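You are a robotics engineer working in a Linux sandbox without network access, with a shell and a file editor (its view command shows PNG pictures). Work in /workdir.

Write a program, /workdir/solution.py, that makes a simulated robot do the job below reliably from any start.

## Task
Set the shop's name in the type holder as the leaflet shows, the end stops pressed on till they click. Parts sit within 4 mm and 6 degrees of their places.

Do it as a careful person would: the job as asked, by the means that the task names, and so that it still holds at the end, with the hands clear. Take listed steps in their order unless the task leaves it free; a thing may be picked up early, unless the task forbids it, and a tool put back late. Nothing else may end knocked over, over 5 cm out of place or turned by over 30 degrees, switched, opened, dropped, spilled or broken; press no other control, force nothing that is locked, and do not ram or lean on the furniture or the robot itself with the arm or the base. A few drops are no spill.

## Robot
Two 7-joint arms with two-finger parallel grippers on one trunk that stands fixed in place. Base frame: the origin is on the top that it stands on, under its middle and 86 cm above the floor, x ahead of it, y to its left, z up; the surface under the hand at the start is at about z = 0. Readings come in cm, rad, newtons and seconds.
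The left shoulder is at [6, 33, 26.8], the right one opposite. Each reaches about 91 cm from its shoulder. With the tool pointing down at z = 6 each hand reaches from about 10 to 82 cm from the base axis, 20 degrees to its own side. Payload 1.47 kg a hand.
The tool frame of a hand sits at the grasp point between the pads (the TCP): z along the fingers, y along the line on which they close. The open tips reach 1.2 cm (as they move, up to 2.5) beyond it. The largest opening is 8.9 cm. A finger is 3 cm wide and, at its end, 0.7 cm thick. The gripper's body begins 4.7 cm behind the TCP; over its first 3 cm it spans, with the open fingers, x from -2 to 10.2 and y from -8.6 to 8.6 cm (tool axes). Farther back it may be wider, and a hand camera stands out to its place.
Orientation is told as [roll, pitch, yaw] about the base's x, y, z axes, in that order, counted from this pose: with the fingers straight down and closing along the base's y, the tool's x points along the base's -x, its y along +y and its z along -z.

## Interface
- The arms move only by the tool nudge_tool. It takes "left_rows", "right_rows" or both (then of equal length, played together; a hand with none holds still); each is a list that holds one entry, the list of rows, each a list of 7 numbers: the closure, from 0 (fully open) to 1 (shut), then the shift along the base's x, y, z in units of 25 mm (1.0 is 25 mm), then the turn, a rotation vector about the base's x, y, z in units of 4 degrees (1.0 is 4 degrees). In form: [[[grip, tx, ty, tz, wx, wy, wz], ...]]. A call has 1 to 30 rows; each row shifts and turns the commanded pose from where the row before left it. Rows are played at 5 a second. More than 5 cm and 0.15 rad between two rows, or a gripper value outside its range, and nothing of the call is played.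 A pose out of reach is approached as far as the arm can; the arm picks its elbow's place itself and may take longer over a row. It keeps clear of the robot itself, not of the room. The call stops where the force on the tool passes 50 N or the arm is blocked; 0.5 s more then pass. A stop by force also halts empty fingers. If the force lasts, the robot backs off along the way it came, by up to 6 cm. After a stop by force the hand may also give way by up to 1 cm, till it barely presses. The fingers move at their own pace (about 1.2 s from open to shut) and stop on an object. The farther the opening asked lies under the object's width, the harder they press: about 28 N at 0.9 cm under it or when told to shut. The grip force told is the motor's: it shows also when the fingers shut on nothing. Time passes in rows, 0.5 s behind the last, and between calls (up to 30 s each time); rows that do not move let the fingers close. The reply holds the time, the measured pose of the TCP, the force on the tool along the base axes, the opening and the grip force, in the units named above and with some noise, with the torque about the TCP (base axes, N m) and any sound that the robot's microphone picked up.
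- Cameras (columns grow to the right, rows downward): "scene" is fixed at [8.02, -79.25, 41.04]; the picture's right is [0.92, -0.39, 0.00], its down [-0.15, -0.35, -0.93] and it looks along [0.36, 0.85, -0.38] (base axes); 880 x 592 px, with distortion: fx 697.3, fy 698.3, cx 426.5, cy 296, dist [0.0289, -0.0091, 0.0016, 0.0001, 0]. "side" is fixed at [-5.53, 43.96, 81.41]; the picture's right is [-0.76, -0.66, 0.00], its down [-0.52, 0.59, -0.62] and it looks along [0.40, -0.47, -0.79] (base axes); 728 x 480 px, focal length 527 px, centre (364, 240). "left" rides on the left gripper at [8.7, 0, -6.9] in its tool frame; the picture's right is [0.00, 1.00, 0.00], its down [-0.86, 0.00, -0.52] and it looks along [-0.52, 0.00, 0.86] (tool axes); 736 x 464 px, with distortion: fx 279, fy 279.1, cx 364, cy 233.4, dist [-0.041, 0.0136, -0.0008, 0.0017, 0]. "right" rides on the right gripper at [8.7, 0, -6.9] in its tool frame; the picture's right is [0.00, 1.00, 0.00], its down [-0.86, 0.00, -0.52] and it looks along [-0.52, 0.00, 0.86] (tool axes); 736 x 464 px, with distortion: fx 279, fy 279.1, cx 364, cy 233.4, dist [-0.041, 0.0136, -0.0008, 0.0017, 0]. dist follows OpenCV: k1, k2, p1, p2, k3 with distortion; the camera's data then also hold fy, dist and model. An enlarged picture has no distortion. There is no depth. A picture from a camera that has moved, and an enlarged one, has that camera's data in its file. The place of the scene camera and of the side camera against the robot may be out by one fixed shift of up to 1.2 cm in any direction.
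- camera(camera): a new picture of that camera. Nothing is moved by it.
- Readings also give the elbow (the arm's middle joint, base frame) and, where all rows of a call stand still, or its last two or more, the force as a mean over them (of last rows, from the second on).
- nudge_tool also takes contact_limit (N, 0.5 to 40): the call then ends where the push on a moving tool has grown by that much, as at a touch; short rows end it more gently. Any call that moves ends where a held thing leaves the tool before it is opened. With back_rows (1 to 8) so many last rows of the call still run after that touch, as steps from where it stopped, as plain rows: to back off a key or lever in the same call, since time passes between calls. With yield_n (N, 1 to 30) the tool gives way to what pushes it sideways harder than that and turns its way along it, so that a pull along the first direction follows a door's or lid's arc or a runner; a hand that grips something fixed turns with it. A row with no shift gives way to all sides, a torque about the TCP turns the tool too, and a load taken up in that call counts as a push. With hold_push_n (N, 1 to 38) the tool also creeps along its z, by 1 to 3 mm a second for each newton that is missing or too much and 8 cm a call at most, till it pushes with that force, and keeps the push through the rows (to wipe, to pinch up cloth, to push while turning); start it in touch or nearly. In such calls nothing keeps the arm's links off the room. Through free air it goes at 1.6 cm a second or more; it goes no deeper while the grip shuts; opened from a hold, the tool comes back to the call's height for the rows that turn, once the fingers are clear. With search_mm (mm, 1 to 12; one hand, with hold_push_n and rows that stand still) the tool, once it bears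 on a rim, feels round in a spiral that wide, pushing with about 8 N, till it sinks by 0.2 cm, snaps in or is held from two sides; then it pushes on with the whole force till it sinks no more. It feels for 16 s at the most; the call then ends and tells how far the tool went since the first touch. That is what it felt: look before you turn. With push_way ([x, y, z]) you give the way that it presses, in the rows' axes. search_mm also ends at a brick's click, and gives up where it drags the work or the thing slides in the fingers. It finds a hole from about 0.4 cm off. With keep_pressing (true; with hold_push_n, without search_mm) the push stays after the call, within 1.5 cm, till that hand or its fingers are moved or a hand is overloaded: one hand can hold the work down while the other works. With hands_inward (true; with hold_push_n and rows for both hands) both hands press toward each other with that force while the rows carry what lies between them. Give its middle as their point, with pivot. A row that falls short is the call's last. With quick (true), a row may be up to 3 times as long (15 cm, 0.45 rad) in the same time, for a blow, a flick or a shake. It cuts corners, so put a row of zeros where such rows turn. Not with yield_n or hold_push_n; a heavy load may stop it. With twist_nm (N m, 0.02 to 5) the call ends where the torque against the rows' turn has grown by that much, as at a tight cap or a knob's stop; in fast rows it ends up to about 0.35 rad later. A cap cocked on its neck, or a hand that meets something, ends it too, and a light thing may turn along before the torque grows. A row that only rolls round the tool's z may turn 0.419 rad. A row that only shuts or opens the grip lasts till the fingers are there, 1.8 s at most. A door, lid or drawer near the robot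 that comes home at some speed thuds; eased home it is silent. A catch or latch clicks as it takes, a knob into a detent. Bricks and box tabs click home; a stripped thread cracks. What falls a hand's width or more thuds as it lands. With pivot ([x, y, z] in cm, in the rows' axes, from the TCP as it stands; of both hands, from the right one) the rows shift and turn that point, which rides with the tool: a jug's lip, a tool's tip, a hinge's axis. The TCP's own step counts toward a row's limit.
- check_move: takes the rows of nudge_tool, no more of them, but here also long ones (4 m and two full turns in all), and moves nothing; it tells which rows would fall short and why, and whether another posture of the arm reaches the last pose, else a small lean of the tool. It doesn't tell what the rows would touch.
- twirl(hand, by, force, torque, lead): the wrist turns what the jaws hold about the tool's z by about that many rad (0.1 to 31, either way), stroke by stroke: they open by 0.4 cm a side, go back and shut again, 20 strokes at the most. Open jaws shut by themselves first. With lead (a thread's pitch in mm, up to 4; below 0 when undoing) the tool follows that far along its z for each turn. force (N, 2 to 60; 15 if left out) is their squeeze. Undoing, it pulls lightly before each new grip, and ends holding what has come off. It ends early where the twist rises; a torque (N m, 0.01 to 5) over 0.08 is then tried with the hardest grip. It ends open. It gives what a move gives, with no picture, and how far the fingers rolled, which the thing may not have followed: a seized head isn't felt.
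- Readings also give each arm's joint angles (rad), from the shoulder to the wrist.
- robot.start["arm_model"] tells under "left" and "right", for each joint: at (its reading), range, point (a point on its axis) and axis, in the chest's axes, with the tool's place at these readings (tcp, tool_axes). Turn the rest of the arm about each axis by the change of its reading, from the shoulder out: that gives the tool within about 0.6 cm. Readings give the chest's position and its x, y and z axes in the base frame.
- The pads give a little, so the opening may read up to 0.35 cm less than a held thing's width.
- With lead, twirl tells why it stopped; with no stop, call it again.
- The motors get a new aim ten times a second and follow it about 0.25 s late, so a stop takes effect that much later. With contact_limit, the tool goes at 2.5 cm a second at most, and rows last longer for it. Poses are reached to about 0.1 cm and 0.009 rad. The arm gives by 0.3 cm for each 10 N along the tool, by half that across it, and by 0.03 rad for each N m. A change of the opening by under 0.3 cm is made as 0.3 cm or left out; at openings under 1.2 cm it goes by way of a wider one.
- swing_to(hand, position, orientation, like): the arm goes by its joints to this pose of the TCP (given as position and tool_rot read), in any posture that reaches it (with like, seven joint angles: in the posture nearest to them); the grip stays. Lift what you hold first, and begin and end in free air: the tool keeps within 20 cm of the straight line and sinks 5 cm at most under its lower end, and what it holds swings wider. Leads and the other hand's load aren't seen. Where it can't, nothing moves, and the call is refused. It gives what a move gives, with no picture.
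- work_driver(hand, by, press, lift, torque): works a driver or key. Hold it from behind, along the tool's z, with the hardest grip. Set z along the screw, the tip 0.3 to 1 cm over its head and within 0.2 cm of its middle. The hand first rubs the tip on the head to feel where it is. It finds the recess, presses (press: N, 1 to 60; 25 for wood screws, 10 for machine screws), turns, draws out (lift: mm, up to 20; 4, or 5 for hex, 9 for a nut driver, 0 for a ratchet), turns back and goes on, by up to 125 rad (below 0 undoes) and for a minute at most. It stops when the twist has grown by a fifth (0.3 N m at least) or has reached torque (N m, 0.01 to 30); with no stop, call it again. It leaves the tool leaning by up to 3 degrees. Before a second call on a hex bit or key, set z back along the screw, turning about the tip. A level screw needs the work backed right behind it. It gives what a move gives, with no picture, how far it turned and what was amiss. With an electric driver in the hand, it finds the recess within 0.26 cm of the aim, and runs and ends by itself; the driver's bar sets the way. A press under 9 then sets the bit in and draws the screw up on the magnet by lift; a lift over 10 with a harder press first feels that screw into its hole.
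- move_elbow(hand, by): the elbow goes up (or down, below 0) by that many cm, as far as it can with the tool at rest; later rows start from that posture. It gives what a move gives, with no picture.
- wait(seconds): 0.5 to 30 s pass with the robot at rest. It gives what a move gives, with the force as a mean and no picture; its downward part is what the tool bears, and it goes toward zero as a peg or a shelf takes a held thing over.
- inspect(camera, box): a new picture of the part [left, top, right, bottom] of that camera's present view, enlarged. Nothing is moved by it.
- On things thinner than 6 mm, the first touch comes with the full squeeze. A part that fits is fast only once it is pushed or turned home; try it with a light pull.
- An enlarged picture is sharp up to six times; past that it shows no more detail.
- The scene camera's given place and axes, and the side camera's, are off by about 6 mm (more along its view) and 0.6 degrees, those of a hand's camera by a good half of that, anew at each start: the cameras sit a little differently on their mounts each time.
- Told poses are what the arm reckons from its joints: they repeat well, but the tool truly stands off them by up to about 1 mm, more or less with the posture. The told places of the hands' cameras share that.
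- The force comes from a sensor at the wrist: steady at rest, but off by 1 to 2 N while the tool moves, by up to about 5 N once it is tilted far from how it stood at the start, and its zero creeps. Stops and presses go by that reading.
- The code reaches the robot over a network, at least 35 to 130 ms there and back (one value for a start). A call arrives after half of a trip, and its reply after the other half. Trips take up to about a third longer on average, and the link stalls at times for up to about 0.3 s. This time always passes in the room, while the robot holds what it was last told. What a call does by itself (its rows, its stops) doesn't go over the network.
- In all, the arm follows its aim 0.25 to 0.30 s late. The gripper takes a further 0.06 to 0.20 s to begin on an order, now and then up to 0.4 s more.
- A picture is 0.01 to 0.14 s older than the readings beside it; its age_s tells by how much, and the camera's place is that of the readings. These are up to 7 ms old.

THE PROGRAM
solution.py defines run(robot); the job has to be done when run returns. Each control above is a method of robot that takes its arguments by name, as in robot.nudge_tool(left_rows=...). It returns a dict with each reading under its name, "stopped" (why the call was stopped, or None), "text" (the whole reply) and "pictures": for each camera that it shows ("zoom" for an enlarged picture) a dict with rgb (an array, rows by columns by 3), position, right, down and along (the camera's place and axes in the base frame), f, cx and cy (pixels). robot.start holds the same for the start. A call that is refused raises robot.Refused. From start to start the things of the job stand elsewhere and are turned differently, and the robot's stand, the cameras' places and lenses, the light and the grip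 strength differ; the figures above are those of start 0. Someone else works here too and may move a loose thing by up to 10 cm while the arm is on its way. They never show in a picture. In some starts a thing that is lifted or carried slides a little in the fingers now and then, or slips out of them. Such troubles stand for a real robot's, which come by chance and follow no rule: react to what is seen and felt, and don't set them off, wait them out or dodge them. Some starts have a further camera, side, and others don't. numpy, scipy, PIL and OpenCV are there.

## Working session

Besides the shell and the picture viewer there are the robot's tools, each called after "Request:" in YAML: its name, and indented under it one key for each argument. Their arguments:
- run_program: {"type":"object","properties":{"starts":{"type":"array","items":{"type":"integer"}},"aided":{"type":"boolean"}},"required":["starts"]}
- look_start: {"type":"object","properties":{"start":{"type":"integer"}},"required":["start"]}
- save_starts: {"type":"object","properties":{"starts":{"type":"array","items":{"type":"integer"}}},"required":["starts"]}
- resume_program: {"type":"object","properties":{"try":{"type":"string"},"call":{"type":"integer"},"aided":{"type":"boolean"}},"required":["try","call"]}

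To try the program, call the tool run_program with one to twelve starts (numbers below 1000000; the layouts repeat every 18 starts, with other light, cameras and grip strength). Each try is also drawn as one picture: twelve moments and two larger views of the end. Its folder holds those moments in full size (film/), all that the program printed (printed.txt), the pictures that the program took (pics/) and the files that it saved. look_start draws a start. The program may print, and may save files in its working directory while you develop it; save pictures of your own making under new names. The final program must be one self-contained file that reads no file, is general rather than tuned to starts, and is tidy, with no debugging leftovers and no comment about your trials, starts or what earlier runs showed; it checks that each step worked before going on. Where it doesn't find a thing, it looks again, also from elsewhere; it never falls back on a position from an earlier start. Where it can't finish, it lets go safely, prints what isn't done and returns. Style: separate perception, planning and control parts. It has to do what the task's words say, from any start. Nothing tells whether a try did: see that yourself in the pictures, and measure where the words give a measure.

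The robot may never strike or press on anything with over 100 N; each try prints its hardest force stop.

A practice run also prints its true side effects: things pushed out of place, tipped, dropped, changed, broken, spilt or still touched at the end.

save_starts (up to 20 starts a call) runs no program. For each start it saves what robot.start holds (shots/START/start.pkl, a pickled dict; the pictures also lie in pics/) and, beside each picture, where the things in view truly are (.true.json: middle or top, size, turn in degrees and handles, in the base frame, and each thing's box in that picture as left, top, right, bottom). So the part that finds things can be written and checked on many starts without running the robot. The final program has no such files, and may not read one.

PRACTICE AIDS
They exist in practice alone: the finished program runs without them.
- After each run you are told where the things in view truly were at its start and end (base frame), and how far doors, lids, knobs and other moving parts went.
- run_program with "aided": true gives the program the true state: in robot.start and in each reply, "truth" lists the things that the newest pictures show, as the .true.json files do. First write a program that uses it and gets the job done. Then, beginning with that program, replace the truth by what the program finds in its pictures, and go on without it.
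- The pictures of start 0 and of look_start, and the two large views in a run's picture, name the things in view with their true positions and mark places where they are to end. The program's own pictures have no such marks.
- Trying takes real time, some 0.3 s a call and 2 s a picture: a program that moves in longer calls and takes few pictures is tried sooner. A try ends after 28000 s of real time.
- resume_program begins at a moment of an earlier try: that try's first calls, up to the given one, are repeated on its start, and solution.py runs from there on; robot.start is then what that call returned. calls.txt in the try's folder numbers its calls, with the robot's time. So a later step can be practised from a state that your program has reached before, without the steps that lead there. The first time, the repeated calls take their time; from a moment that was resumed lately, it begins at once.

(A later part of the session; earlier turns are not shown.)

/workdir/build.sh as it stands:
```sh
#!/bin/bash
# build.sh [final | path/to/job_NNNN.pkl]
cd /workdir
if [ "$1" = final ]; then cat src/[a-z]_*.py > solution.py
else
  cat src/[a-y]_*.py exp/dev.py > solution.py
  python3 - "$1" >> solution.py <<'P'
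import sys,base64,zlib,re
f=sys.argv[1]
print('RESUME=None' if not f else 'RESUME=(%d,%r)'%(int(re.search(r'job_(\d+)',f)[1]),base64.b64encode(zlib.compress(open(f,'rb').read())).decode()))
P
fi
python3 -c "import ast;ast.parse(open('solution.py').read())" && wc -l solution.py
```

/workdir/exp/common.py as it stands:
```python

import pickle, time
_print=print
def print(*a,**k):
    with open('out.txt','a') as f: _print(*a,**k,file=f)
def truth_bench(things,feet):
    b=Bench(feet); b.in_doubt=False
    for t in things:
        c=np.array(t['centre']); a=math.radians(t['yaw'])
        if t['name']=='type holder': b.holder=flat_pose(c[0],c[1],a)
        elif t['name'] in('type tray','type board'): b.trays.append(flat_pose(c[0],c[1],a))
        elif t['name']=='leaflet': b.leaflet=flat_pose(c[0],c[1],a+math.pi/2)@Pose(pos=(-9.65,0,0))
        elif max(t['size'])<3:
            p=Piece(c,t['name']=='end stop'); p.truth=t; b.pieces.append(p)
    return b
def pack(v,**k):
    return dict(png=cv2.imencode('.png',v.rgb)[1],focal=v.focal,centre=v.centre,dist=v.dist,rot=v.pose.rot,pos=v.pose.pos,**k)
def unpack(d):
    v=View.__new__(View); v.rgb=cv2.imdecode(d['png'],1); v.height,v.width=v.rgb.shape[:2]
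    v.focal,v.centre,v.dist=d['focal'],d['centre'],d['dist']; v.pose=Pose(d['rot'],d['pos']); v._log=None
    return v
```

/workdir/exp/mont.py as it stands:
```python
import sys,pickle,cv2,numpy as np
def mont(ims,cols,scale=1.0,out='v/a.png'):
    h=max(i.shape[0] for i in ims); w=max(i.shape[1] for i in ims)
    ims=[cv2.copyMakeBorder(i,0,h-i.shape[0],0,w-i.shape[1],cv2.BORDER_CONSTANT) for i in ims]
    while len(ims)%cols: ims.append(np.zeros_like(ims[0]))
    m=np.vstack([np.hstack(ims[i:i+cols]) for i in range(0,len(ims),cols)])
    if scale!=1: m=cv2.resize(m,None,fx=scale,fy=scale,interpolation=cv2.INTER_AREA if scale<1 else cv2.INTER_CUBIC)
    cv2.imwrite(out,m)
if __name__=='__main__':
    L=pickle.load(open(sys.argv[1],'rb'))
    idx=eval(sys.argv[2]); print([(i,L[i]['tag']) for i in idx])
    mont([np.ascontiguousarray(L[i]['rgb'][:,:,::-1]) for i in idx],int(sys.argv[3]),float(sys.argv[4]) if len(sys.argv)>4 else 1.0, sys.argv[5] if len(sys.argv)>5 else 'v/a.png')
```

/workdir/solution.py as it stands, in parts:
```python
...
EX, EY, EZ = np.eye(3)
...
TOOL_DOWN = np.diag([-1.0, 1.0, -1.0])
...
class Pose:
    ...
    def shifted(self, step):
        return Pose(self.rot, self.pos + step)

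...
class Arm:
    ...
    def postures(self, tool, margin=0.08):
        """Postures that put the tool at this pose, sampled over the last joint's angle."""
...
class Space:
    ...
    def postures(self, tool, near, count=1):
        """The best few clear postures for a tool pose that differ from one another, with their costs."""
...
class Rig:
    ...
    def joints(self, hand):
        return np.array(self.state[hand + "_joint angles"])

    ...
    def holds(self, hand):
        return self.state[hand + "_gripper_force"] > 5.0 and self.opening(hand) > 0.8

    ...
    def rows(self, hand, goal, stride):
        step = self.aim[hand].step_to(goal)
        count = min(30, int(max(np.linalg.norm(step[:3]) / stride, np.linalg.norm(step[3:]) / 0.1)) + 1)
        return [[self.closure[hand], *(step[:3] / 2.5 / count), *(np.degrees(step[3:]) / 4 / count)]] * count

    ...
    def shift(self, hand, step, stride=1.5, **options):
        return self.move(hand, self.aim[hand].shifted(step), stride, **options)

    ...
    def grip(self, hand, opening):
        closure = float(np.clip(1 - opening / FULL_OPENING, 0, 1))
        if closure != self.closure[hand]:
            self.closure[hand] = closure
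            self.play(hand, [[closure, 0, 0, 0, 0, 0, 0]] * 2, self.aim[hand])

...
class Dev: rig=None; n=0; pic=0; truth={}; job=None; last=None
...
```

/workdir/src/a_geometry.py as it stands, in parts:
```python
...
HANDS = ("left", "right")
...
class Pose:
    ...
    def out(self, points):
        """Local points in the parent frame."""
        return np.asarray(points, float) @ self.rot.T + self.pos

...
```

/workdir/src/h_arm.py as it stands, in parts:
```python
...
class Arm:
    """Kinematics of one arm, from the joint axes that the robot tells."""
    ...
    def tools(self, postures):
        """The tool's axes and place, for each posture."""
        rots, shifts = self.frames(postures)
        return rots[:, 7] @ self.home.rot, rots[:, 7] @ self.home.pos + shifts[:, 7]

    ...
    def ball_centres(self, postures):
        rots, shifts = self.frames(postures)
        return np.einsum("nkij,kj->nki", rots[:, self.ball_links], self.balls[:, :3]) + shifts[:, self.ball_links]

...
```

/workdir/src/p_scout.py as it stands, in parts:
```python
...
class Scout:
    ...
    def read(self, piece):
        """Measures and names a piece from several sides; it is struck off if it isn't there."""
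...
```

```bash
cd /workdir && grep -nE "Setback|no route|swing failed|SURVEY|MOVE|label|END|Traceback" runs/016_start1/out.txt | cut -c1-190 | head -90; ls -la --time-style=full-iso runs/016_start0/job_* runs/016_start1/job_* | awk '{print $7,$9}' | sed -n '1p;$p'
```

```text
14:[15 t28] SURVEY {}
28:[37 t66]   label votes 0.61
113:[137 t252] SURVEYED ['A', 'R?', 'R?', 'diamond', 'V', 'N', 'T', 'E', 'O', 'end stop', 'end stop', 'L', 'diamond'] 2 982
114:[137 t252] MOVE end stop right [ 33.28 -18.85   2.  ] up [-0. -0.  1.] -> slot [38.23  0.38  3.2 ] ax1 op3.3 cost 0.4 tilt 0/0 cpu 15
144:[161 t306] MOVE end stop left [35.9  19.58  2.  ] up [-0.  0.  1.] -> slot [22.3  -5.26  3.2 ] ax1 op3.3 cost 0.4 tilt 0/0 cpu 16
174:[185 t358] MOVE diamond right [ 29.42 -38.91   1.05] up [-0.  0.  1.] -> stage [ 42.   -44.     1.05] ax0 op2.5 cost 0.2 tilt 0/0 cpu 24
196:[207 t405] MOVE diamond right [ 41.96 -43.84   1.05] up [0. 0. 1.] -> slot [36.7  -0.16  3.25] ax1 op3.3 cost 1.9 tilt 0/0 cpu 27
220:[225 t444] MOVE O left [27.93 30.05  2.05] up [-0.  0.  1.] -> slot [35.19 -0.7   3.25] ax1 op3.3 cost 0.8 tilt 0/0 cpu 29
255:[255 t502] MOVE R right [ 21.61 -22.13   0.85] up [ 1. -0. -0.] -> stage [ 30.   -46.     1.25] ax1 op2.8 cost 4.5 tilt 68/5 cpu 32
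277:[277 t556] Setback: the fingers didn't get round the R.
278:[277 t556] MOVE R right [ 21.59 -22.04   0.85] up [1. 0. 0.] -> stage [ 30.   -46.     1.25] ax1 op3.3 cost 5.6 tilt 8/65 cpu 40
288:[286 t576]    swing failed None [ 0.94 -0.16 -0.48  2.58  1.48  0.28  2.09] [ 1.2  -0.33 -0.22  2.83  2.81 -0.58  1.27]
289:[286 t576]    swing failed None [ 0.94 -0.15 -0.53  2.62  1.41  0.28  1.93] [ 1.2  -0.33 -0.22  2.83  2.81 -0.58  1.27]
290:[286 t576]    swing failed None [ 1.   -0.07 -0.26  2.45  1.58  0.07  1.55] [ 1.2  -0.33 -0.22  2.83  2.81 -0.58  1.27]
291:[286 t576]    swing failed None [ 0.95 -0.03 -0.35  2.4   1.48  0.45  1.82] [ 1.2  -0.33 -0.22  2.83  2.81 -0.58  1.27]
292:[286 t576] Setback: no way was found for the R.
294:[287 t581]    swing failed None [ 1.34 -0.18 -0.19  2.65  1.29 -0.02 -0.18] [ 1.24 -0.38 -0.25  2.82  2.8  -0.65  1.28]
295:[287 t581]    swing failed None [ 1.34 -0.18 -0.19  2.65  1.29 -0.02 -0.18] [ 1.24 -0.38 -0.25  2.82  2.8  -0.65  1.28]
297:[288 t583]    swing failed None [ 1.44  0.03 -0.13  2.48 -0.22  0.61 -1.64] [ 1.23 -0.21 -0.17  2.78  2.14 -0.27  0.86]
298:[288 t583]    swing failed None [ 1.34 -0.08 -0.13  2.76  0.88 -0.01 -0.32] [ 1.23 -0.21 -0.17  2.78  2.14 -0.27  0.86]
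299:[288 t583]    swing failed None [ 1.48  0.05 -0.73  2.56  1.77  0.25  1.54] [ 1.23 -0.21 -0.17  2.78  2.14 -0.27  0.86]
313:[302 t609] MOVE R right [ 46.07 -36.02   0.85] up [1. 0. 0.] -> stage [ 46.   -36.     1.25] ax1 op3.3 cost 2.2 tilt 7/65 cpu 46
334:[323 t652] MOVE R right [ 45.84 -36.35   1.05] up [ 0. -0.  1.] -> slot [33.47 -1.31  3.25] ax1 op3.3 cost 1.1 tilt 0/0 cpu 48
367:[352 t714] MOVE R left [21.85 34.01  0.85] up [1. 0. 0.] -> stage [36.   50.    0.85] ax1 op3.3 cost 1.3 tilt 0/0 cpu 51
378:[362 t736]    swing failed None [ 1.09 -0.3  -1.43  2.62  1.67 -0.06 -1.87] [ 1.13 -0.11 -0.81  2.68  2.29 -0.52 -2.21]
379:[362 t736]    swing failed None [ 1.28  0.35 -1.41  2.59  1.25  0.31 -1.32] [ 1.13 -0.11 -0.81  2.68  2.29 -0.52 -2.21]
380:[362 t736]    swing failed None [ 1.3   0.09 -1.4   2.59  1.57  0.09 -1.78] [ 1.13 -0.11 -0.81  2.68  2.29 -0.52 -2.21]
396:[378 t763] MOVE R left [35.85 50.1   0.85] up [ 1. -0. -0.] -> stage [34.   50.    1.25] ax1 op3.3 cost 2.2 tilt 8/65 cpu 54
418:[400 t805] MOVE R left [34.26 49.84  1.05] up [-0. -0.  1.] -> slot [31.87 -1.87  3.25] ax1 op3.3 cost 1.1 tilt 0/0 cpu 56
441:[417 t839] MOVE A right [ 32.7  -11.98   1.02] up [-1. -0. -0.] -> stage [ 44.   -16.     1.31] ax1 op3.3 cost 1.7 tilt 15/58 cpu 57
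465:[441 t891] MOVE A right [ 43.97 -16.19   1.05] up [-0. -0.  1.] -> slot [30.1  -2.5   3.25] ax1 op3.3 cost 0.7 tilt 0/0 cpu 59
487:[458 t922] MOVE V left [24.08 25.25  1.41] up [-0.   -0.53  0.85] -> stage [20.   10.    1.05] ax0 op3.0 cost 1.0 tilt 17/15 cpu 64
490:[460 t934]    swing failed None [-0.04 -0.57  0.26  2.93 -2.78 -0.51 -0.4 ] [-0.16 -0.54 -0.02  2.69 -1.46  0.33  1.12]
491:[460 t934]    swing failed None [-0.04 -0.57  0.26  2.93 -2.78 -0.51 -0.4 ] [-0.16 -0.54 -0.02  2.69 -1.46  0.33  1.12]
493:[461 t936]    swing failed None [-0.04 -0.57  0.26  2.93 -2.78 -0.51 -0.4 ] [-0.01 -0.53  0.1   3.   -2.28 -0.04  0.06]
495:[462 t938]    swing failed None [-0.04 -0.57  0.26  2.93 -2.78 -0.51 -0.4 ] [-0.02 -0.48  0.07  2.98 -2.51 -0.26 -0.15]
496:[462 t938] Setback: no way was found to the V.
497:[462 t938] MOVE V left [24.08 25.25  1.41] up [-0.   -0.53  0.85] -> stage [20.   10.    1.05] ax0 op3.0 cost 1.5 tilt 9/22 cpu 70
505:[469 t955]    swing failed None [-0.26 -0.37  0.74  2.72 -1.06  0.24 -1.66] [-0.34 -0.43  0.51  2.8  -2.71 -0.6  -0.52]
506:[469 t955]    swing failed None [-0.26 -0.37  0.74  2.72 -1.06  0.24 -1.66] [-0.34 -0.43  0.51  2.8  -2.71 -0.6  -0.52]
507:[469 t955]    swing failed None [-0.33 -0.37  0.68  2.74 -1.27  0.16 -1.47] [-0.34 -0.43  0.51  2.8  -2.71 -0.6  -0.52]
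509:[470 t958]    swing failed None [-0.21 -0.35  0.8   2.76 -0.62  0.45 -2.02] [-0.23 -0.4   0.64  2.88 -1.85 -0.17 -1.22]
510:[470 t958] Setback: no way was found for the V.
516:[475 t970] SURVEY {}
540:[508 t1030] SURVEYED ['diamond', 'N', 'T', 'E', 'L', 'V'] 2 1032
541:[508 t1030] MOVE V left [32.48 15.1   1.06] up [ 0. -1. -0.] -> stage [24.    8.    1.32] ax0 op3.0 cost 5.3 tilt 8/65 cpu 73
549:[515 t1047] Setback: the V slipped out.
552:[517 t1050] SURVEY {}
576:[551 t1121] SURVEYED ['diamond', 'N', 'T', 'E', 'L', 'V'] 2 977
577:[551 t1121] MOVE V left [32.61 15.08  1.06] up [ 0. -1.  0.] -> stage [24.    8.    1.32] ax0 op3.0 cost 5.3 tilt 7/65 cpu 75
592:[566 t1151] Setback: the fingers didn't get round the V.
593:[566 t1151] SURVEY {}
614:[596 t1208] SURVEYED ['diamond', 'N', 'T', 'E', 'L', 'V'] 2 1003
615:[596 t1208] MOVE V left [27.16 10.79  1.06] up [ 0. -1. -0.] -> stage [24.    8.    1.32] ax0 op3.0 cost 1.6 tilt 15/58 cpu 80
636:[617 t1247] MOVE V left [24.21  8.32  1.05] up [ 0. -0.  1.] -> slot [28.27 -3.15  3.25] ax1 op3.3 cost 0.9 tilt 0/0 cpu 82
659:[634 t1281] MOVE E left [27.73 35.34  2.05] up [-0. -0.  1.] -> slot [26.65 -3.72  3.25] ax1 op3.3 cost 1.3 tilt 0/0 cpu 83
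683:[652 t1317] MOVE L right [ 22.66 -18.79   1.05] up [0. 0. 1.] -> stage [20.    6.    1.05] ax0 op2.6 cost 0.8 tilt 0/0 cpu 88
708:[677 t1372] MOVE L left [20.01  6.07  1.05] up [0. 0. 1.] -> slot [25.24 -4.22  3.25] ax1 op3.3 cost 3.9 tilt 15/15 cpu 91
721:[687 t1392] Setback: the L has slid too far in the fingers.
733:[699 t1417] MOVE L left [19.88  6.05  1.05] up [-0.  0.  1.] -> slot [25.24 -4.22  3.25] ax1 op3.3 cost 3.9 tilt 22/22 cpu 94
762:[722 t1461] MOVE diamond left [37.39 40.    1.06] up [ 0. -1.  0.] -> stage [44.   40.    1.32] ax0 op2.5 cost 1.6 tilt 15/58 cpu 95
782:[742 t1501] MOVE diamond left [43.76 40.09  1.05] up [-0.  0.  1.] -> slot [24.   -4.67  3.25] ax1 op3.3 cost 6.3 tilt 23/23 cpu 100
817:[764 t1552] END cpu 100
16:12:49.875402529 runs/016_start0/job_0131.pkl
16:32:25.646802037 runs/016_start1/job_0742.pkl
```

```bash
cd /workdir && ls -la --time-style=full-iso runs/016_start0/job_* runs/016_start1/job_* | awk '{print $7,$9}' | grep -E "0131|0137|058|0742"; grep -rh -i "refus" runs/01[345]_*/out.txt | cut -c1-330 | sort | uniq -c | sort -rn | head -8; ls exp; grep -n "" runs/016_start0/calls.txt | sed -n '266,274p'
```

```text
16:12:49.875402529 runs/016_start0/job_0131.pkl
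16:25:57.816100004 runs/016_start0/job_0581.pkl
16:12:56.181892123 runs/016_start1/job_0137.pkl
16:28:38.058148972 runs/016_start1/job_0634.pkl
16:32:25.646802037 runs/016_start1/job_0742.pkl
base.py
common.py
dev.py
e2.py
e3.py
e4.py
e5.py
e6.py
e7.py
e8.py
fing.py
lib.py
m.py
m2.py
mont.py
t_arm.py
t_bias.py
t_layout.py
t_plan.py
t_read.py
t_sw.py
266:266 500.7 s nudge_tool
267:267 502.7 s nudge_tool
268:268 505.3 s swing_to
269:269 506.5 s nudge_tool
270:270 508.2 s swing_to
271:271 509.9 s swing_to
272:272 511.4 s swing_to
273:273 513.8 s nudge_tool
274:274 517.5 s nudge_tool
```

```bash
cd /workdir && cat exp/e8.py exp/t_sw.py; ls runs/015_start0 runs/014_start0; head -c 2500 runs/015_start0/out.txt
```

```text
def run(robot):
    import base64,io,zlib
    job=DevUnpickler(io.BytesIO(zlib.decompress(base64.b64decode(RESUME[1])))).load(); job.rig.robot=robot; Dev.n=RESUME[0]; Dev.rig=job.rig
    rig,travel=job.rig,job.travel
    rng=np.random.default_rng(1); rows=[]
    def swing(hand,q):
        tool=rig.arms[hand].tool(q); a=rig.joints(hand)
        ang=Rotation.from_matrix(tool.rot@TOOL_DOWN).as_euler('xyz')
        try:
            r=rig._call('swing_to',hand=hand,position=tool.pos.tolist(),orientation=ang.tolist(),like=q.tolist())
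            txt='|'.join(l for l in r['text'].split('\n') if not re.match(r'(t|left_|right_|chest)[\w ]*:',l) and l.strip()); ok=True
        except robot.Refused as e: txt=str(e); ok=False
        rig.aim[hand]=rig.tool(hand)
        rows.append(dict(hand=hand,a=a,q=q,b=rig.joints(hand),ok=ok,txt=txt,err=tool.step_to(rig.tool(hand))))
        print('SW',ok,q,rig.joints(hand)-q if ok else a,txt[:300])
        return ok and np.abs(rig.joints(hand)-q).max()<.35
    rig.swing=swing
    for hand in HANDS: travel.park(hand)
    CASES=[([-1.328, -0.593, 1.014, 2.573, 0.394, 1.309, -1.333], [-0.285, -1.1736, 0.8516, 3.0182, 0.8194, 1.2372, 1.48]), ([-2.672, 0.974, 1.782, 2.665, -0.82, 1.546, -0.763], [-2.8131, 1.5675, 2.0387, 3.0782, -0.9363, 1.3596, -0.88]), ([-2.351, 0.288, 1.285, 2.59, -1.728, 0.457, -0.571], [-2.0113, -0.5658, 0.8029, 2.7212, -2.6611, -0.9329, -0.08]), ([-1.477, -0.691, 0.372, 2.789, 0.272, 1.211, -0.478], [-1.6789, -1.7302, 0.946, 2.9749, 0.9397, 2.0581, -1.32]), ([0.335, -0.213, -0.278, 2.669, -2.203, -0.583, -0.18], [0.7522, -0.6541, 0.3449, 2.8897, -2.6857, -0.9217, -0.08]), ([0.099, -0.726, 1.059, 2.906, 0.831, 0.372, 0.387], [0.1083, -0.5121, 1.89, 2.9149, 1.5557, -0.2877, 0.3982]), ([0.099, -0.726, 1.059, 2.906, 0.831, 0.372, 0.387], [-1.1259, -0.6196, 1.7241, 3.0091, 1.558, -0.1666, 1.4324]), ([1.489, -0.962, 0.532, 3.007, 0.36, 0.97, 2.321], [1.7772, -0.7045, 0.871, 3.0091, -0.3444, 1.327, 1.8081]), ([-2.121, -0.543, 0.279, 2.854, -2.344, -0.869, 0.157], [-2.0894, -0.5425, 0.4979, 3.0299, -2.2833, -0.9936, 0.92]), ([0.983, -0.752, 0.19, 2.983, 1.29, 0.74, 0.923], [0.8602, -1.0488, 0.9958, 3.0091, 0.6506, 1.0724, 2.3426]), ([-2.454, -0.84, 0.599, 2.909, -1.642, -0.244, 2.391], [-2.5813, -0.9341, 0.8638, 2.8726, -2.4009, -0.805, 2.72]), ([-0.588, -0.731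, 0.883, 2.901, 0.665, -0.419, 2.505], [0.3218, -0.7067, 1.0218, 2.9124, 1.7333, -0.4902, 2.6377]), ([-0.951, 0.103, 1.323, 2.704, -1.41, 0.054, 1.197], [-0.9692, 0.5115, 1.4808, 2.8465, -2.4941, -0.5071, 1.4277]), ([-1.571, -0.487, 0.29, 2.866, -2.705, -0.773, 1.7], [-1.7591, -0.0699, 1.3159, 2.7658, -2.7062, -0.77, 2.3575]), ([0.86, -0.71, -0.791, 2.798, -0.4, 1.306, -2.173], [-1.4035, -1.089, 0.3643, 2.9706, 0.643, 1.5567, 2.4356]), ([0.464, -0.251, -0.021, 2.826, -1.878, 0.07, -0.321], [0.5736, -0.4542, 0.7209, 2.9699, -2.4634, -0.3768, -1.4879]), ([-0.991, -0.855, 0.401, 2.993, -1.096, -0.737, 1.538], [-1.4772, -0.9501, 0.4777, 3.0308, -2.3366, -0.7848, 2.84]), ([-0.106, -0.26, 0.586, 2.955, -0.995, 1.573, -1.056], [-1.6012, 0.5526, 1.925, 3.0091, -1.2863, 1.8768, -0.0176]), ([-0.389, -0.218, 0.96, 2.939, -1.932, -0.522, 1.126], [-0.489, 0.5381, 1.1676, 2.8275, -2.6625, -0.8154, 1.04]), ([0.51, -0.644, 0.569, 2.948, -2.007, 0.225, 1.993], [0.599, -0.8466, 1.1169, 3.0044, -2.5975, -0.2747, 2.2941]), ([0.51, -0.644, 0.569, 2.948, -2.007, 0.225, 1.993], [-0.9361, -0.8916, -0.0707, 3.037, -2.7127, -0.5919, 2.36]), ([-2.016, 0.316, 1.117, 2.621, -0.243, 1.614, -2.152], [-2.1314, 0.7009, 1.8034, 2.7174, -0.5216, 1.6771, -2.72]), ([0.567, -0.492, 0.822, 2.74, 0.239, 1.401, 2.681], [-0.4521, 0.0352, -0.386, 2.7261, 0.3087, 1.4662, 2.5046])]
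    hand='left'; arm=rig.arms[hand]
    for n,(a,q) in enumerate(CASES):
        a,q=np.array(a),np.array(q)
        if not travel.go(hand,a):
            travel.park(hand)
            if not travel.go(hand,a): print('CASE',n,'start not reached'); continue
        res=[]
        if swing(hand,q): print('CASE',n,'ok now'); continue
        for s in (.25,.5,.75,.9,1.):
            res.append((s,swing(hand,a+s*(q-a))))
        ns=[]
        if not res[-1][1]:
            o=arm.postures(arm.tool(q)); d=np.abs(o-q).max(1)
            for want in (.08,.2,.35):
                k=np.abs(d-want).argmin()
                if travel.space(hand).arm_gaps(o[k:k+1])[0]>.7:
                    ns.append((round(d[k],2),swing(hand,o[k])))
                    if ns[-1][1]: break
            t=arm.tool(q); rws=rig.rows(hand,t,1.5)
            try: txt=robot.check_move(left_rows=[np.array(rws).tolist()])['text']
            except robot.Refused as e: txt=str(e)
            ns.append([l for l in txt.split('\n') if not re.match(r'(t|left_|right_|chest)[\w ]*:',l)])
        print('CASE',n,q,[(s,bool(k)) for s,k in res],ns)
    pickle.dump(rows,open('rows.pkl','wb'))
exec(open('/workdir/exp/base.py').read())
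np.set_printoptions(precision=2,suppress=True,linewidth=200)
R=pickle.load(open('runs/014_start0/rows.pkl','rb'))+pickle.load(open('runs/015_start0/rows.pkl','rb'))
st=pickle.load(open('shots/0/start.pkl','rb'))
arm=Arm(st['arm_model']['left'],np.array(st['chest position']))
R=[r for r in R if r['hand']=='left']
ok=np.array([r['ok'] for r in R]); Q=np.array([r['b'] if r['ok'] else r['q'] for r in R]); A=np.array([r['a'] for r in R])
L=arm.ball_links; rad=arm.balls[:,3]
def feats(Q):
    C=arm.ball_centres(Q); D=np.linalg.norm(C[:,:,None]-C[:,None],axis=3)-rad[:,None]-rad; F={}
    for i in range(8):
        for j in range(i+2,8): F[i,j]=D[:,L==i][:,:,L==j].min((1,2))
    rots,places=arm.tools(Q); c,h=hand_boxes(8.89)
    for i in range(6):
        loc=np.einsum('nbi,nij->nbj',C[:,L==i]-places[:,None],rots)
        F[i,'f']=(box_distance(loc[:,:,None]-c,h)-rad[L==i][:,None]).min((1,2))
    return F
F=feats(Q); FA=feats(A)
FP={k:np.min([feats(A+s*(Q-A))[k] for s in (.2,.4,.6,.8,1)],0) for k in [(2,5),(2,6),(2,7),(2,'f'),(1,5),(1,6),(1,7),(1,'f'),(0,'f'),(0,7),(2,4)]}
for k in FP: print(k,np.sort(F[k][ok])[:8],np.sort(FP[k][ok])[:4],np.percentile(F[k][~ok],[0,10,25,50,75,90]))
g=np.min([F[k] for k in FP if k!=(2,4)],0); gp=np.min([FP[k] for k in FP if k!=(2,4)],0)
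for t in (0,.5,1,1.5,2,2.5,3,4): print(t,(g[ok]<t).sum(),(g[~ok]<t).sum(),(gp[ok]<t).sum(),(gp[~ok]<t).sum())
for k in np.nonzero(~ok&(gp>1.5))[0]: print(A[k],Q[k],[(n,round(F[n][k],1)) for n in sorted(FP,key=lambda n:F[n][k])[:3]])
runs/014_start0:
calls.txt
film
film.png
out.txt
pics
printed.txt
rows.pkl
solution.py

runs/015_start0:
calls.txt
film
film.png
out.txt
pics
printed.txt
rows.pkl
solution.py
[132 t236]     swing l  [32.98 51.98 24.01] F [-0.3 -0.5  0.1] op 8.88 0.0   
[132 t236] SW True [-0.25 -0.52 -0.31  2.46 -0.17  1.18  2.68] [-0.02  0.01  0.02 -0.    0.01  0.   -0.01] 
[133 t237]     swing r  [ 32.99 -51.99  24.02] F [ 0.   0.  -0.2] op 8.88 0.1   
[133 t237] SW True [-0.25 -0.51 -0.32  2.46 -0.17  1.18  2.68] [-0.03  0.    0.03  0.    0.01  0.   -0.01] 
[134 t242]     swing l  [30.43 40.39 14.15] F [-0.2 -0.4 -0.2] op 8.88 0.1   
[134 t242] SW True [-1.33 -0.59  1.01  2.57  0.39  1.31 -1.33] [ 0.07  0.05 -0.06  0.   -0.05 -0.02  0.05] 
[134 t242] SW False [-0.28 -1.17  0.85  3.02  0.82  1.24  1.48] [-1.26 -0.54  0.95  2.58  0.34  1.29 -1.28] it found no way there; nothing moved
[135 t244]     swing l  [29.48 35.25 13.21] F [ 0.  -0.4  0. ] op 8.88 0.1   
[135 t244] SW True [-1.07 -0.74  0.97  2.68  0.5   1.29 -0.63] [-0.03 -0.03  0.02 -0.    0.03  0.02 -0.03] 
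[136 t245]     swing l  [28.12 31.06 12.41] F [ 0.7 -0.3  0.1] op 8.88 0.1   
[136 t245] SW True [-0.81 -0.88  0.93  2.8   0.61  1.27  0.07] [ 0.05  0.03 -0.04  0.01 -0.04 -0.03  0.04] 
[137 t247]     swing l  [26.62 27.54 11.78] F [0.  0.  0.1] op 8.88 0.1   
[137 t247] SW True [-0.55 -1.03  0.89  2.91  0.71  1.26  0.78] [ 0.02  0.02 -0.02  0.   -0.03 -0.02  0.02] 
[138 t248]     swing l  [25.62 25.53 11.42] F [ 0.1 -0.6  0.2] op 8.88 0.1   
[138 t248] SW True [-0.39 -1.12  0.87  2.97  0.78  1.24  1.2 ] [-0.03 -0.03  0.03 -0.    0.03  0.03 -0.02] 
[138 t248] SW False [-0.28 -1.17  0.85  3.02  0.82  1.24  1.48] [-0.42 -1.15  0.9   2.97  0.81  1.28  1.18] it found no way there; nothing moved
[138 t248] SW False [-0.19 -1.09  0.76  3.03  0.72  1.15  1.56] [-0.42 -1.15  0.9   2.97  0.81  1.28  1.18] it found no way there; nothing moved
[139 t249]     swing l  [25.09 24.26 11.31] F [-0.2 -0.7 -0.1] op 8.88 0.0   
[139 t249] SW True [-0.1  -1.03  0.66  3.04  0.63  1.09  1.64] [ 0.01  0.01 -0.02  0.   -0.01 -0.    0.01] 
[139 t249] CASE 0 [-0.28 -1.17  0.85  3.02  0.82  1.24  1.48] [(0.25, True), (0.5, True), (0.75, True), (0.9, True), (1.0, False)] [(np.float64(0.1), False), (np.float64(0.19), np.True_), ['every row is in reach']]
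[140 t254]     swing l  [19.21 45.37 10.32] F [ 0.1 -0.5  0.2] op 8.88 0.1   
[140 t254] SW True [-1.4  -0.33  1.03  2.7  -0.08  1.29  0.53] [ 0.06  0.04 -0.06 -0.   -0.03  0.01  0.03] 
[141 t256]     swing l  [17.31 49.87  8.24] F [-0.2 -1.   0.4] op 8.88 0.2   
[141 t256] SW True [-2.67  0.97  1.78  2.67 -0.82  1.55 -0.76] [ 0.    0.01  0.    0.   -0.    0.0
```

```bash
cd /workdir && cat > exp/t_sw2.py <<'P'
exec(open('/workdir/exp/base.py').read())
import re
np.set_printoptions(precision=2,suppress=True,linewidth=200)
for run in sys.argv[1:]:
    s=int(run.split('start')[1])%18
    st=pickle.load(open(f'shots/{s}/start.pkl','rb'))
    arms={h:Arm(st['arm_model'][h],np.array(st['chest position'])) for h in HANDS}
    hand=None; seen=set()
    for l in open(f'runs/{run}/out.txt'):
        m=re.search(r'(swing|nudge) ([lr]) ',l)
        if m: hand={'l':'left','r':'right'}[m[2]]
        if 'swing failed' in l:
            q,a=[np.array(x.split(),float) for x in re.findall(r'\[([-\d. ]+)\]',l)[-2:]]
            if (tuple(q),tuple(a)) in seen: continue
            seen.add((tuple(q),tuple(a)))
            arm=arms[hand]; L=arm.ball_links; rad=arm.balls[:,3]
            Q=np.linspace(a,q,21); C=arm.ball_centres(Q); D=np.linalg.norm(C[:,:,None]-C[:,None],axis=3)-rad[:,None]-rad
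            F={(i,j):D[:,L==i][:,:,L==j].min((1,2)) for i in range(8) for j in range(i+3,8)}
            P=arm.tools(Q)[1]; astray=np.linalg.norm(P-np.linspace(P[0],P[-1],21),axis=1).max()
            best=sorted(F,key=lambda k:F[k].min())[:2]
            print(l.split()[0],hand[0],a,q,P[0],P[-1],'astray %.0f low %.1f'%(astray,P[:,2].min()),[(k,round(F[k][0],1),round(F[k].min(),1),round(F[k][-1],1)) for k in best])
P
python3 exp/t_sw2.py 016_start0 016_start1 | sed 's/np.float64//g; s/  */ /g'
```

```text
[267 l [ 1.13 -0.15 0.37 2.78 2.51 -0.6 2.12] [ 0.78 -0.05 0.02 2.63 2.03 0.03 0.28] [20.21 16.21 8.98] [37.78 9.13 8.79] astray 2 low 8.0 [((2, 5), (8.5), (8.5), (12.6)), ((2, 6), (9.2), (9.2), (17.3))]
[267 l [ 1.13 -0.15 0.37 2.78 2.51 -0.6 2.12] [ 0.78 -0.03 0.09 2.64 1.86 0.15 0.2 ] [20.21 16.21 8.98] [34.9 4.52 8.1 ] astray 2 low 7.7 [((2, 5), (8.5), (8.5), (12.3)), ((2, 6), (9.2), (9.2), (17.9))]
[267 l [ 1.13 -0.15 0.37 2.78 2.51 -0.6 2.12] [ 0.89 -0.05 0.22 2.59 2.2 -0.13 1.27] [20.21 16.21 8.98] [30.68 3.26 9.6 ] astray 1 low 8.5 [((2, 5), (8.5), (8.5), (12.9)), ((2, 6), (9.2), (9.2), (16.9))]
[268 l [ 0.96 -0.15 0.24 2.77 2.15 -0.25 1.24] [ 0.52 0.29 -0.21 2.27 1.04 1.15 -2.52] [27.74 10.26 8.24] [39.02 5.59 8.67] astray 9 low 8.1 [((2, 5), (8.5), (8.5), (16.3)), ((1, 5), (10.2), (10.2), (22.8))]
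[269 l [ 1.12 -0.18 0.04 2.7 2.36 -0.32 0.98] [ 0.9 0.07 -0.32 2.44 0.7 0.65 1.24] [27.69 9.99 10.02] [38.74 5.14 9.05] astray 9 low 9.0 [((2, 5), (11.7), (11.7), (14.7)), ((1, 6), (12.5), (12.5), (24.3))]
[270 l [ 1.12 -0.14 -0.15 2.73 1.97 -0.16 0.97] [ 0.9 0.07 -0.32 2.44 0.7 0.65 1.24] [33.57 10.68 9.13] [38.74 5.14 9.05] astray 6 low 9.0 [((1, 5), (10.6), (10.6), (20.1)), ((2, 5), (10.6), (10.6), (14.7))]
[413 l [ 1.49 -0.41 -0.92 2.74 2.36 -0.45 -1.87] [ 1.85 0.31 -1.74 2.56 0.48 0.7 -0.28] [31.6 23.47 8.41] [43.04 30.16 8.37] astray 10 low 7.4 [((2, 5), (11.1), (11.1), (13.4)), ((1, 6), (11.4), (11.4), (21.3))]
[413 l [ 1.49 -0.41 -0.92 2.74 2.36 -0.45 -1.87] [ 1.75 0.19 -1.51 2.53 0.8 0.56 -0.51] [31.6 23.47 8.41] [46.05 21.79 8.35] astray 7 low 8.3 [((2, 5), (11.1), (11.1), (13.7)), ((1, 6), (11.4), (11.4), (21.6))]
[413 l [ 1.49 -0.41 -0.92 2.74 2.36 -0.45 -1.87] [ 1.78 0.2 -1.6 2.55 0.82 0.58 -0.64] [31.6 23.47 8.41] [45.73 24.19 8.23] astray 7 low 8.0 [((2, 5), (11.1), (11.1), (13.5)), ((1, 6), (11.4), (11.4), (21.0))]
[414 l [ 1.48 -0.47 -0.9 2.72 2.37 -0.52 -1.88] [ 1.82 0.33 -1.72 2.55 0.52 0.71 -0.8 ] [31.77 23.48 9.92] [43.4 30.34 8.52] astray 10 low 7.7 [((2, 5), (11.4), (11.4), (13.5)), ((1, 5), (12.5), (11.9), (18.3))]
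[414 l [ 1.48 -0.47 -0.9 2.72 2.37 -0.52 -1.88] [ 1.72 0.19 -1.48 2.53 0.83 0.55 -0.9 ] [31.77 23.48 9.92] [46.25 21.78 8.25] astray 8 low 8.2 [((2, 5), (11.4), (11.4), (13.7)), ((1, 6), (11.9), (11.9), (21.6))]
[414 l [ 1.48 -0.47 -0.9 2.72 2.37 -0.52 -1.88] [ 1.76 0.2 -1.58 2.55 0.85 0.57 -1.04] [31.77 23.48 9.92] [45.96 24.18 8.2 ] astray 7 low 8.2 [((2, 5), (11.4), (11.4), (13.5)), ((1, 6), (11.9), (11.9), (21.0))]
[414 l [ 1.48 -0.47 -0.9 2.72 2.37 -0.52 -1.88] [ 1.41 -0.21 -1.01 2.6 1.23 0.06 -0.84] [31.77 23.48 9.92] [49.46 18.09 14.56] astray 4 low 9.9 [((2, 5), (11.4), (11.4), (13.0)), ((1, 6), (11.9), (11.9), (19.2))]
[415 l [ 1.49 -0.36 -1.03 2.77 1.75 -0.3 -1.35] [ 1.35 0.06 -1.12 2.47 0.09 0.64 0.2 ] [40.02 25.39 8.67] [45.54 23.93 8.63] astray 9 low 8.6 [((1, 5), (9.1), (9.1), (21.1)), ((2, 5), (9.1), (9.1), (14.4))]
[478 r [ 0.44 -0.7 -0.78 2.9 2.81 -0.53 2.52] [ 0.46 -0.4 -0.18 2.72 1.74 0.11 0.32] [ 24.53 -35.09 9.65] [ 47.21 -25. 19.75] astray 9 low 9.6 [((1, 6), (4.5), (4.5), (15.6)), ((2, 6), (4.5), (4.5), (15.6))]
[479 r [ 0.54 -0.49 -0.62 2.88 2.38 -0.37 1.57] [ 0.51 -0.3 -0.09 2.71 1.51 0.19 -0.14] [ 29.9 -39.75 8.29] [ 45.56 -17.91 16.93] astray 7 low 8.3 [((1, 6), (7.3), (7.3), (15.9)), ((2, 6), (7.3), (7.3), (15.9))]
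[480 r [ 0.54 -0.47 -0.46 2.92 2. -0.23 0.92] [ 0.51 -0.29 -0.02 2.73 1.32 0.26 -0.48] [ 35.51 -38. 9.92] [ 43.04 -14.22 15.66] astray 5 low 9.9 [((1, 5), (5.6), (5.6), (10.3)), ((2, 5), (5.6), (5.6), (10.3))]
[286 r [ 1.2 -0.33 -0.22 2.83 2.81 -0.58 1.27] [ 0.94 -0.16 -0.48 2.58 1.48 0.28 2.09] [ 19.57 -21.74 8.42] [ 46.85 -12.14 15.78] astray 5 low 8.4 [((0, 7), (4.7), (4.7), (27.8)), ((1, 7), (4.8), (4.8), (27.6))]
[286 r [ 1.2 -0.33 -0.22 2.83 2.81 -0.58 1.27] [ 0.94 -0.15 -0.53 2.62 1.41 0.28 1.93] [ 19.57 -21.74 8.42] [ 46.12 -14.76 13.5 ] astray 5 low 8.4 [((0, 7), (4.7), (4.7), (25.9)), ((1, 7), (4.8), (4.8), (25.9))]
[286 r [ 1.2 -0.33 -0.22 2.83 2.81 -0.58 1.27] [ 1. -0.07 -0.26 2.45 1.58 0.07 1.55] [ 19.57 -21.74 8.42] [46.57 -3.66 18.49] astray 4 low 8.4 [((0, 7), (4.7), (4.7), (32.1)), ((1, 7), (4.8), (4.8), (31.1))]
[286 r [ 1.2 -0.33 -0.22 2.83 2.81 -0.58 1.27] [ 0.95 -0.03 -0.35 2.4 1.48 0.45 1.82] [ 19.57 -21.74 8.42] [46.14 -0.74 18.49] astray 6 low 8.4 [((0, 7), (4.7), (4.7), (33.5)), ((1, 7), (4.8), (4.8), (33.2))]
[287 r [ 1.24 -0.38 -0.25 2.82 2.8 -0.65 1.28] [ 1.34 -0.18 -0.19 2.65 1.29 -0.02 -0.18] [ 19.45 -22.01 9.78] [30.77 4.46 16.37] astray 8 low 9.8 [((1, 7), (4.3), (4.3), (26.8)), ((0, 7), (4.5), (4.4), (29.2))]
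[288 r [ 1.23 -0.21 -0.17 2.78 2.14 -0.27 0.86] [ 1.44 0.03 -0.13 2.48 -0.22 0.61 -1.64] [ 30.03 -12.61 9.08] [18.29 6.06 8.48] astray 11 low 8.5 [((1, 5), (9.9), (9.9), (20.9)), ((2, 5), (9.9), (9.9), (14.2))]
[288 r [ 1.23 -0.21 -0.17 2.78 2.14 -0.27 0.86] [ 1.34 -0.08 -0.13 2.76 0.88 -0.01 -0.32] [ 30.03 -12.61 9.08] [25.79 2.84 9.32] astray 3 low 9.1 [((1, 5), (9.9), (8.9), (10.9)), ((2, 5), (9.9), (8.9), (10.8))]
[288 r [ 1.23 -0.21 -0.17 2.78 2.14 -0.27 0.86] [ 1.48 0.05 -0.73 2.56 1.77 0.25 1.54] [ 30.03 -12.61 9.08] [39.34 -4.44 8.44] astray 1 low 8.2 [((1, 5), (9.9), (9.9), (14.7)), ((2, 5), (9.9), (9.9), (13.4))]
[362 l [ 1.13 -0.11 -0.81 2.68 2.29 -0.52 -2.21] [ 1.09 -0.3 -1.43 2.62 1.67 -0.06 -1.87] [34.31 36.99 8.37] [43.52 50.11 8.68] astray 2 low 8.4 [((2, 5), (11.9), (11.9), (12.7)), ((1, 5), (13.2), (12.8), (13.0))]
[362 l [ 1.13 -0.11 -0.81 2.68 2.29 -0.52 -2.21] [ 1.28 0.35 -1.41 2.59 1.25 0.31 -1.32] [34.31 36.99 8.37] [47.06 44.61 7.56] astray 4 low 7.3 [((2, 5), (11.9), (11.9), (13.1)), ((1, 5), (13.2), (12.7), (14.1))]
[362 l [ 1.13 -0.11 -0.81 2.68 2.29 -0.52 -2.21] [ 1.3 0.09 -1.4 2.59 1.57 0.09 -1.78] [34.31 36.99 8.37] [47.89 44.13 9.36] astray 2 low 8.0 [((2, 5), (11.9), (11.9), (13.1)), ((1, 5), (13.2), (13.0), (13.8))]
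[460 l [-0.16 -0.54 -0.02 2.69 -1.46 0.33 1.12] [-0.04 -0.57 0.26 2.93 -2.78 -0.51 -0.4 ] [49.08 41.54 28.15] [23.09 25.57 9.44] astray 10 low 9.4 [((0, 7), (30.2), (1.4), (1.4)), ((1, 7), (25.0), (1.8), (1.8))]
[461 l [-0.01 -0.53 0.1 3. -2.28 -0.04 0.06] [-0.04 -0.57 0.26 2.93 -2.78 -0.51 -0.4 ] [33.34 25.23 9.83] [23.09 25.57 9.44] astray 2 low 9.3 [((0, 7), (12.0), (1.4), (1.4)), ((1, 7), (10.8), (1.8), (1.8))]
[462 l [-0.02 -0.48 0.07 2.98 -2.51 -0.26 -0.15] [-0.04 -0.57 0.26 2.93 -2.78 -0.51 -0.4 ] [27.75 24.6 7.98] [23.09 25.57 9.44] astray 1 low 8.0 [((0, 7), (8.4), (1.4), (1.4)), ((1, 7), (7.9), (1.8), (1.8))]
[469 l [-0.34 -0.43 0.51 2.8 -2.71 -0.6 -0.52] [-0.26 -0.37 0.74 2.72 -1.06 0.24 -1.66] [24.49 25.44 9.78] [44.65 16.06 15.99] astray 7 low 9.8 [((1, 7), (3.3), (3.3), (25.1)), ((0, 7), (3.4), (3.4), (25.2))]
[469 l [-0.34 -0.43 0.51 2.8 -2.71 -0.6 -0.52] [-0.33 -0.37 0.68 2.74 -1.27 0.16 -1.47] [24.49 25.44 9.78] [45.31 19.23 15.54] astray 6 low 9.8 [((1, 7), (3.3), (3.3), (24.2)), ((0, 7), (3.4), (3.4), (24.5))]
[470 l [-0.23 -0.4 0.64 2.88 -1.85 -0.17 -1.22] [-0.21 -0.35 0.8 2.76 -0.62 0.45 -2.02] [32.4 14.94 8.92] [40.47 18.65 11.95] astray 4 low 8.9 [((2, 6), (5.8), (5.8), (11.2)), ((2, 5), (6.5), (6.5), (7.7))]
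```

```bash
cd /workdir && cat > exp/e9.py <<'P'

def run(robot):
    import base64,io,zlib
    rig=Rig.__new__(Rig); rig.robot=robot; rig.state=robot.start; Dev.rig=rig
    arms={h:Arm(ARM_MODEL[h],np.array([0,0.01,26.8])) for h in HANDS}
    rig.arms=arms; rig.clicks=0; rig.aim={h:rig.tool(h) for h in HANDS}; rig.closure={'left':1.0,'right':0.0}
    hand='left'; arm=arms[hand]; rows=[]
    def swing(q,tag=''):
        tool=arm.tool(q); a=rig.joints(hand)
        ang=Rotation.from_matrix(tool.rot@TOOL_DOWN).as_euler('xyz')
        try:
            r=robot.swing_to(hand=hand,position=tool.pos.tolist(),orientation=ang.tolist(),like=q.tolist()); rig.state={**rig.state,**r}; ok=True; txt=str(r['stopped'])
        except robot.Refused as e: txt=str(e); ok=False
        rig.aim[hand]=rig.tool(hand)
        R,P=arm.tools(np.linspace(a,q,21)); tilt=np.degrees(np.arccos(-R[:,2,2]))
        rows.append(dict(a=a,q=q,b=rig.joints(hand),ok=ok,hold=rig.holds(hand)))
        print('SW',tag,ok,a,q,'dq',np.abs(rig.joints(hand)-q).max().round(2) if ok else '','z',P[[0,-1],2],P[:,2].min().round(1),'tilt',tilt[[0,-1]].round(),tilt.max().round(),txt[:60])
        return ok
    def raised(q,dz):
        for k in range(1,6):
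            o=arm.postures(arm.tool(q).shifted(EZ*dz/5)); q=o[np.linalg.norm(o-q,axis=1).argmin()]
        return q
    a=rig.joints(hand); goals=np.array([[0.78,-0.05,0.02,2.63,2.03,0.03,0.28],[0.78,-0.03,0.09,2.64,1.86,0.15,0.2],[0.89,-0.05,0.22,2.59,2.2,-0.13,1.27],[0.52,0.29,-0.21,2.27,1.04,1.15,-2.52]])
    def back(q):
        if not swing(q,'back'):
            b=rig.joints(hand)
            for s in np.linspace(0,1,7)[1:]: swing(b+s*(q-b),'  back part')
    for g in goals:
        if swing(g,'plain'): back(a)
    g=goals[0]
    for s in np.linspace(0,1,7)[1:]: swing(a+s*(g-a),'part')
    back(a)
    hi=raised(a,10); swing(hi,'up')
    for g in goals:
        if swing(raised(g,10),'high'): back(hi)
    back(a); rig.shift(hand,-5*EZ,.5,contact_limit=3); rig.grip(hand,3.0); rig.shift(hand,5*EZ,.8); back(a)
    for g in goals:
        if swing(g,'empty'): back(a)
    pickle.dump(rows,open('rows.pkl','wb'))
P
python3 - <<'P'
import pickle,json
st=pickle.load(open('/workdir/shots/0/start.pkl','rb'))
import numpy as np
m={h:{k:np.array(v).tolist() for k,v in st['arm_model'][h].items()} for h in ('left','right')}
open('/workdir/exp/armmodel.py','w').write('ARM_MODEL=%r\n'%m)
P
./build.sh && cat exp/armmodel.py exp/e9.py >> solution.py
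```

```text
2368 solution.py
```

Request:
resume_program:
  try: "016_start0"
  call: 267

```text
start 0: the program ran to its end; ended at 558 s after 36 calls; force stops 0; side effects: none; picture: runs/017_start0/film.png
truly, at the start (base frame, cm): type holder middle [28.7, -2.6, 1.7], turned -48.0 degrees; diamond type middle [36.6, 32.0, 1.2], turned -170.0 degrees; letter l type middle [24.4, -35.2, 1.2], turned -145.0 degrees; letter e type middle [21.7, 27.9, 0.8], turned -129.0 degrees; letter v type middle [31.3, 21.9, 2.3], turned -18.0 degrees; letter a type middle [31.6, -35.4, 2.3], turned 30.0 degrees; letter r type middle [21.5, 16.4, 1.1], turned 95.0 degrees; letter r type middle [31.2, -16.2, 0.9], turned -139.0 degrees; letter o type middle [21.0, 34.0, 1.0], turned -49.0 degrees; diamond type middle [37.4, -28.4, 1.5], turned 128.0 degrees; end stop middle [27.1, 33.6, 2.0], turned -50.0 degrees; end stop middle [34.5, -23.1, 1.4], turned -74.0 degrees; letter t type middle [32.7, 27.5, 2.2], turned -86.0 degrees; leaflet middle [62.3, -6.1, 13.3], turned -83.0 degrees; letter n type middle [32.4, -29.1, 2.2], turned -61.0 degrees; type tray middle [30.0, 24.6, 0.7], turned -87.0 degrees
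truly, at the end (base frame, cm): type holder middle [28.7, -2.6, 1.7], turned -48.0 degrees; diamond type middle [33.2, -7.7, 3.4], turned -48.0 degrees; letter l type middle [24.4, -35.2, 1.2], turned -145.0 degrees; letter e type middle [21.7, 27.9, 0.8], turned -129.0 degrees; letter v type middle [31.3, 21.9, 2.3], turned -18.0 degrees; letter a type middle [31.6, -35.4, 2.3], turned 30.0 degrees; letter r type middle [21.5, 16.5, 1.1], turned 94.0 degrees; letter r type middle [31.2, -16.2, 0.9], turned -139.0 degrees; letter o type middle [32.2, -6.5, 3.4], turned -48.0 degrees; diamond type middle [37.4, -28.4, 1.5], turned 128.0 degrees; end stop middle [34.3, -8.9, 3.2], turned -48.0 degrees; end stop middle [23.1, 3.8, 3.2], turned -48.0 degrees; type tray middle [30.0, 24.6, 0.7], turned -87.0 degrees; letter t type middle [32.7, 27.5, 2.2], turned -86.0 degrees; letter n type middle [32.4, -29.1, 2.2], turned -61.0 degrees; type board middle [28.6, -28.2, 0.7], turned -61.0 degrees
```

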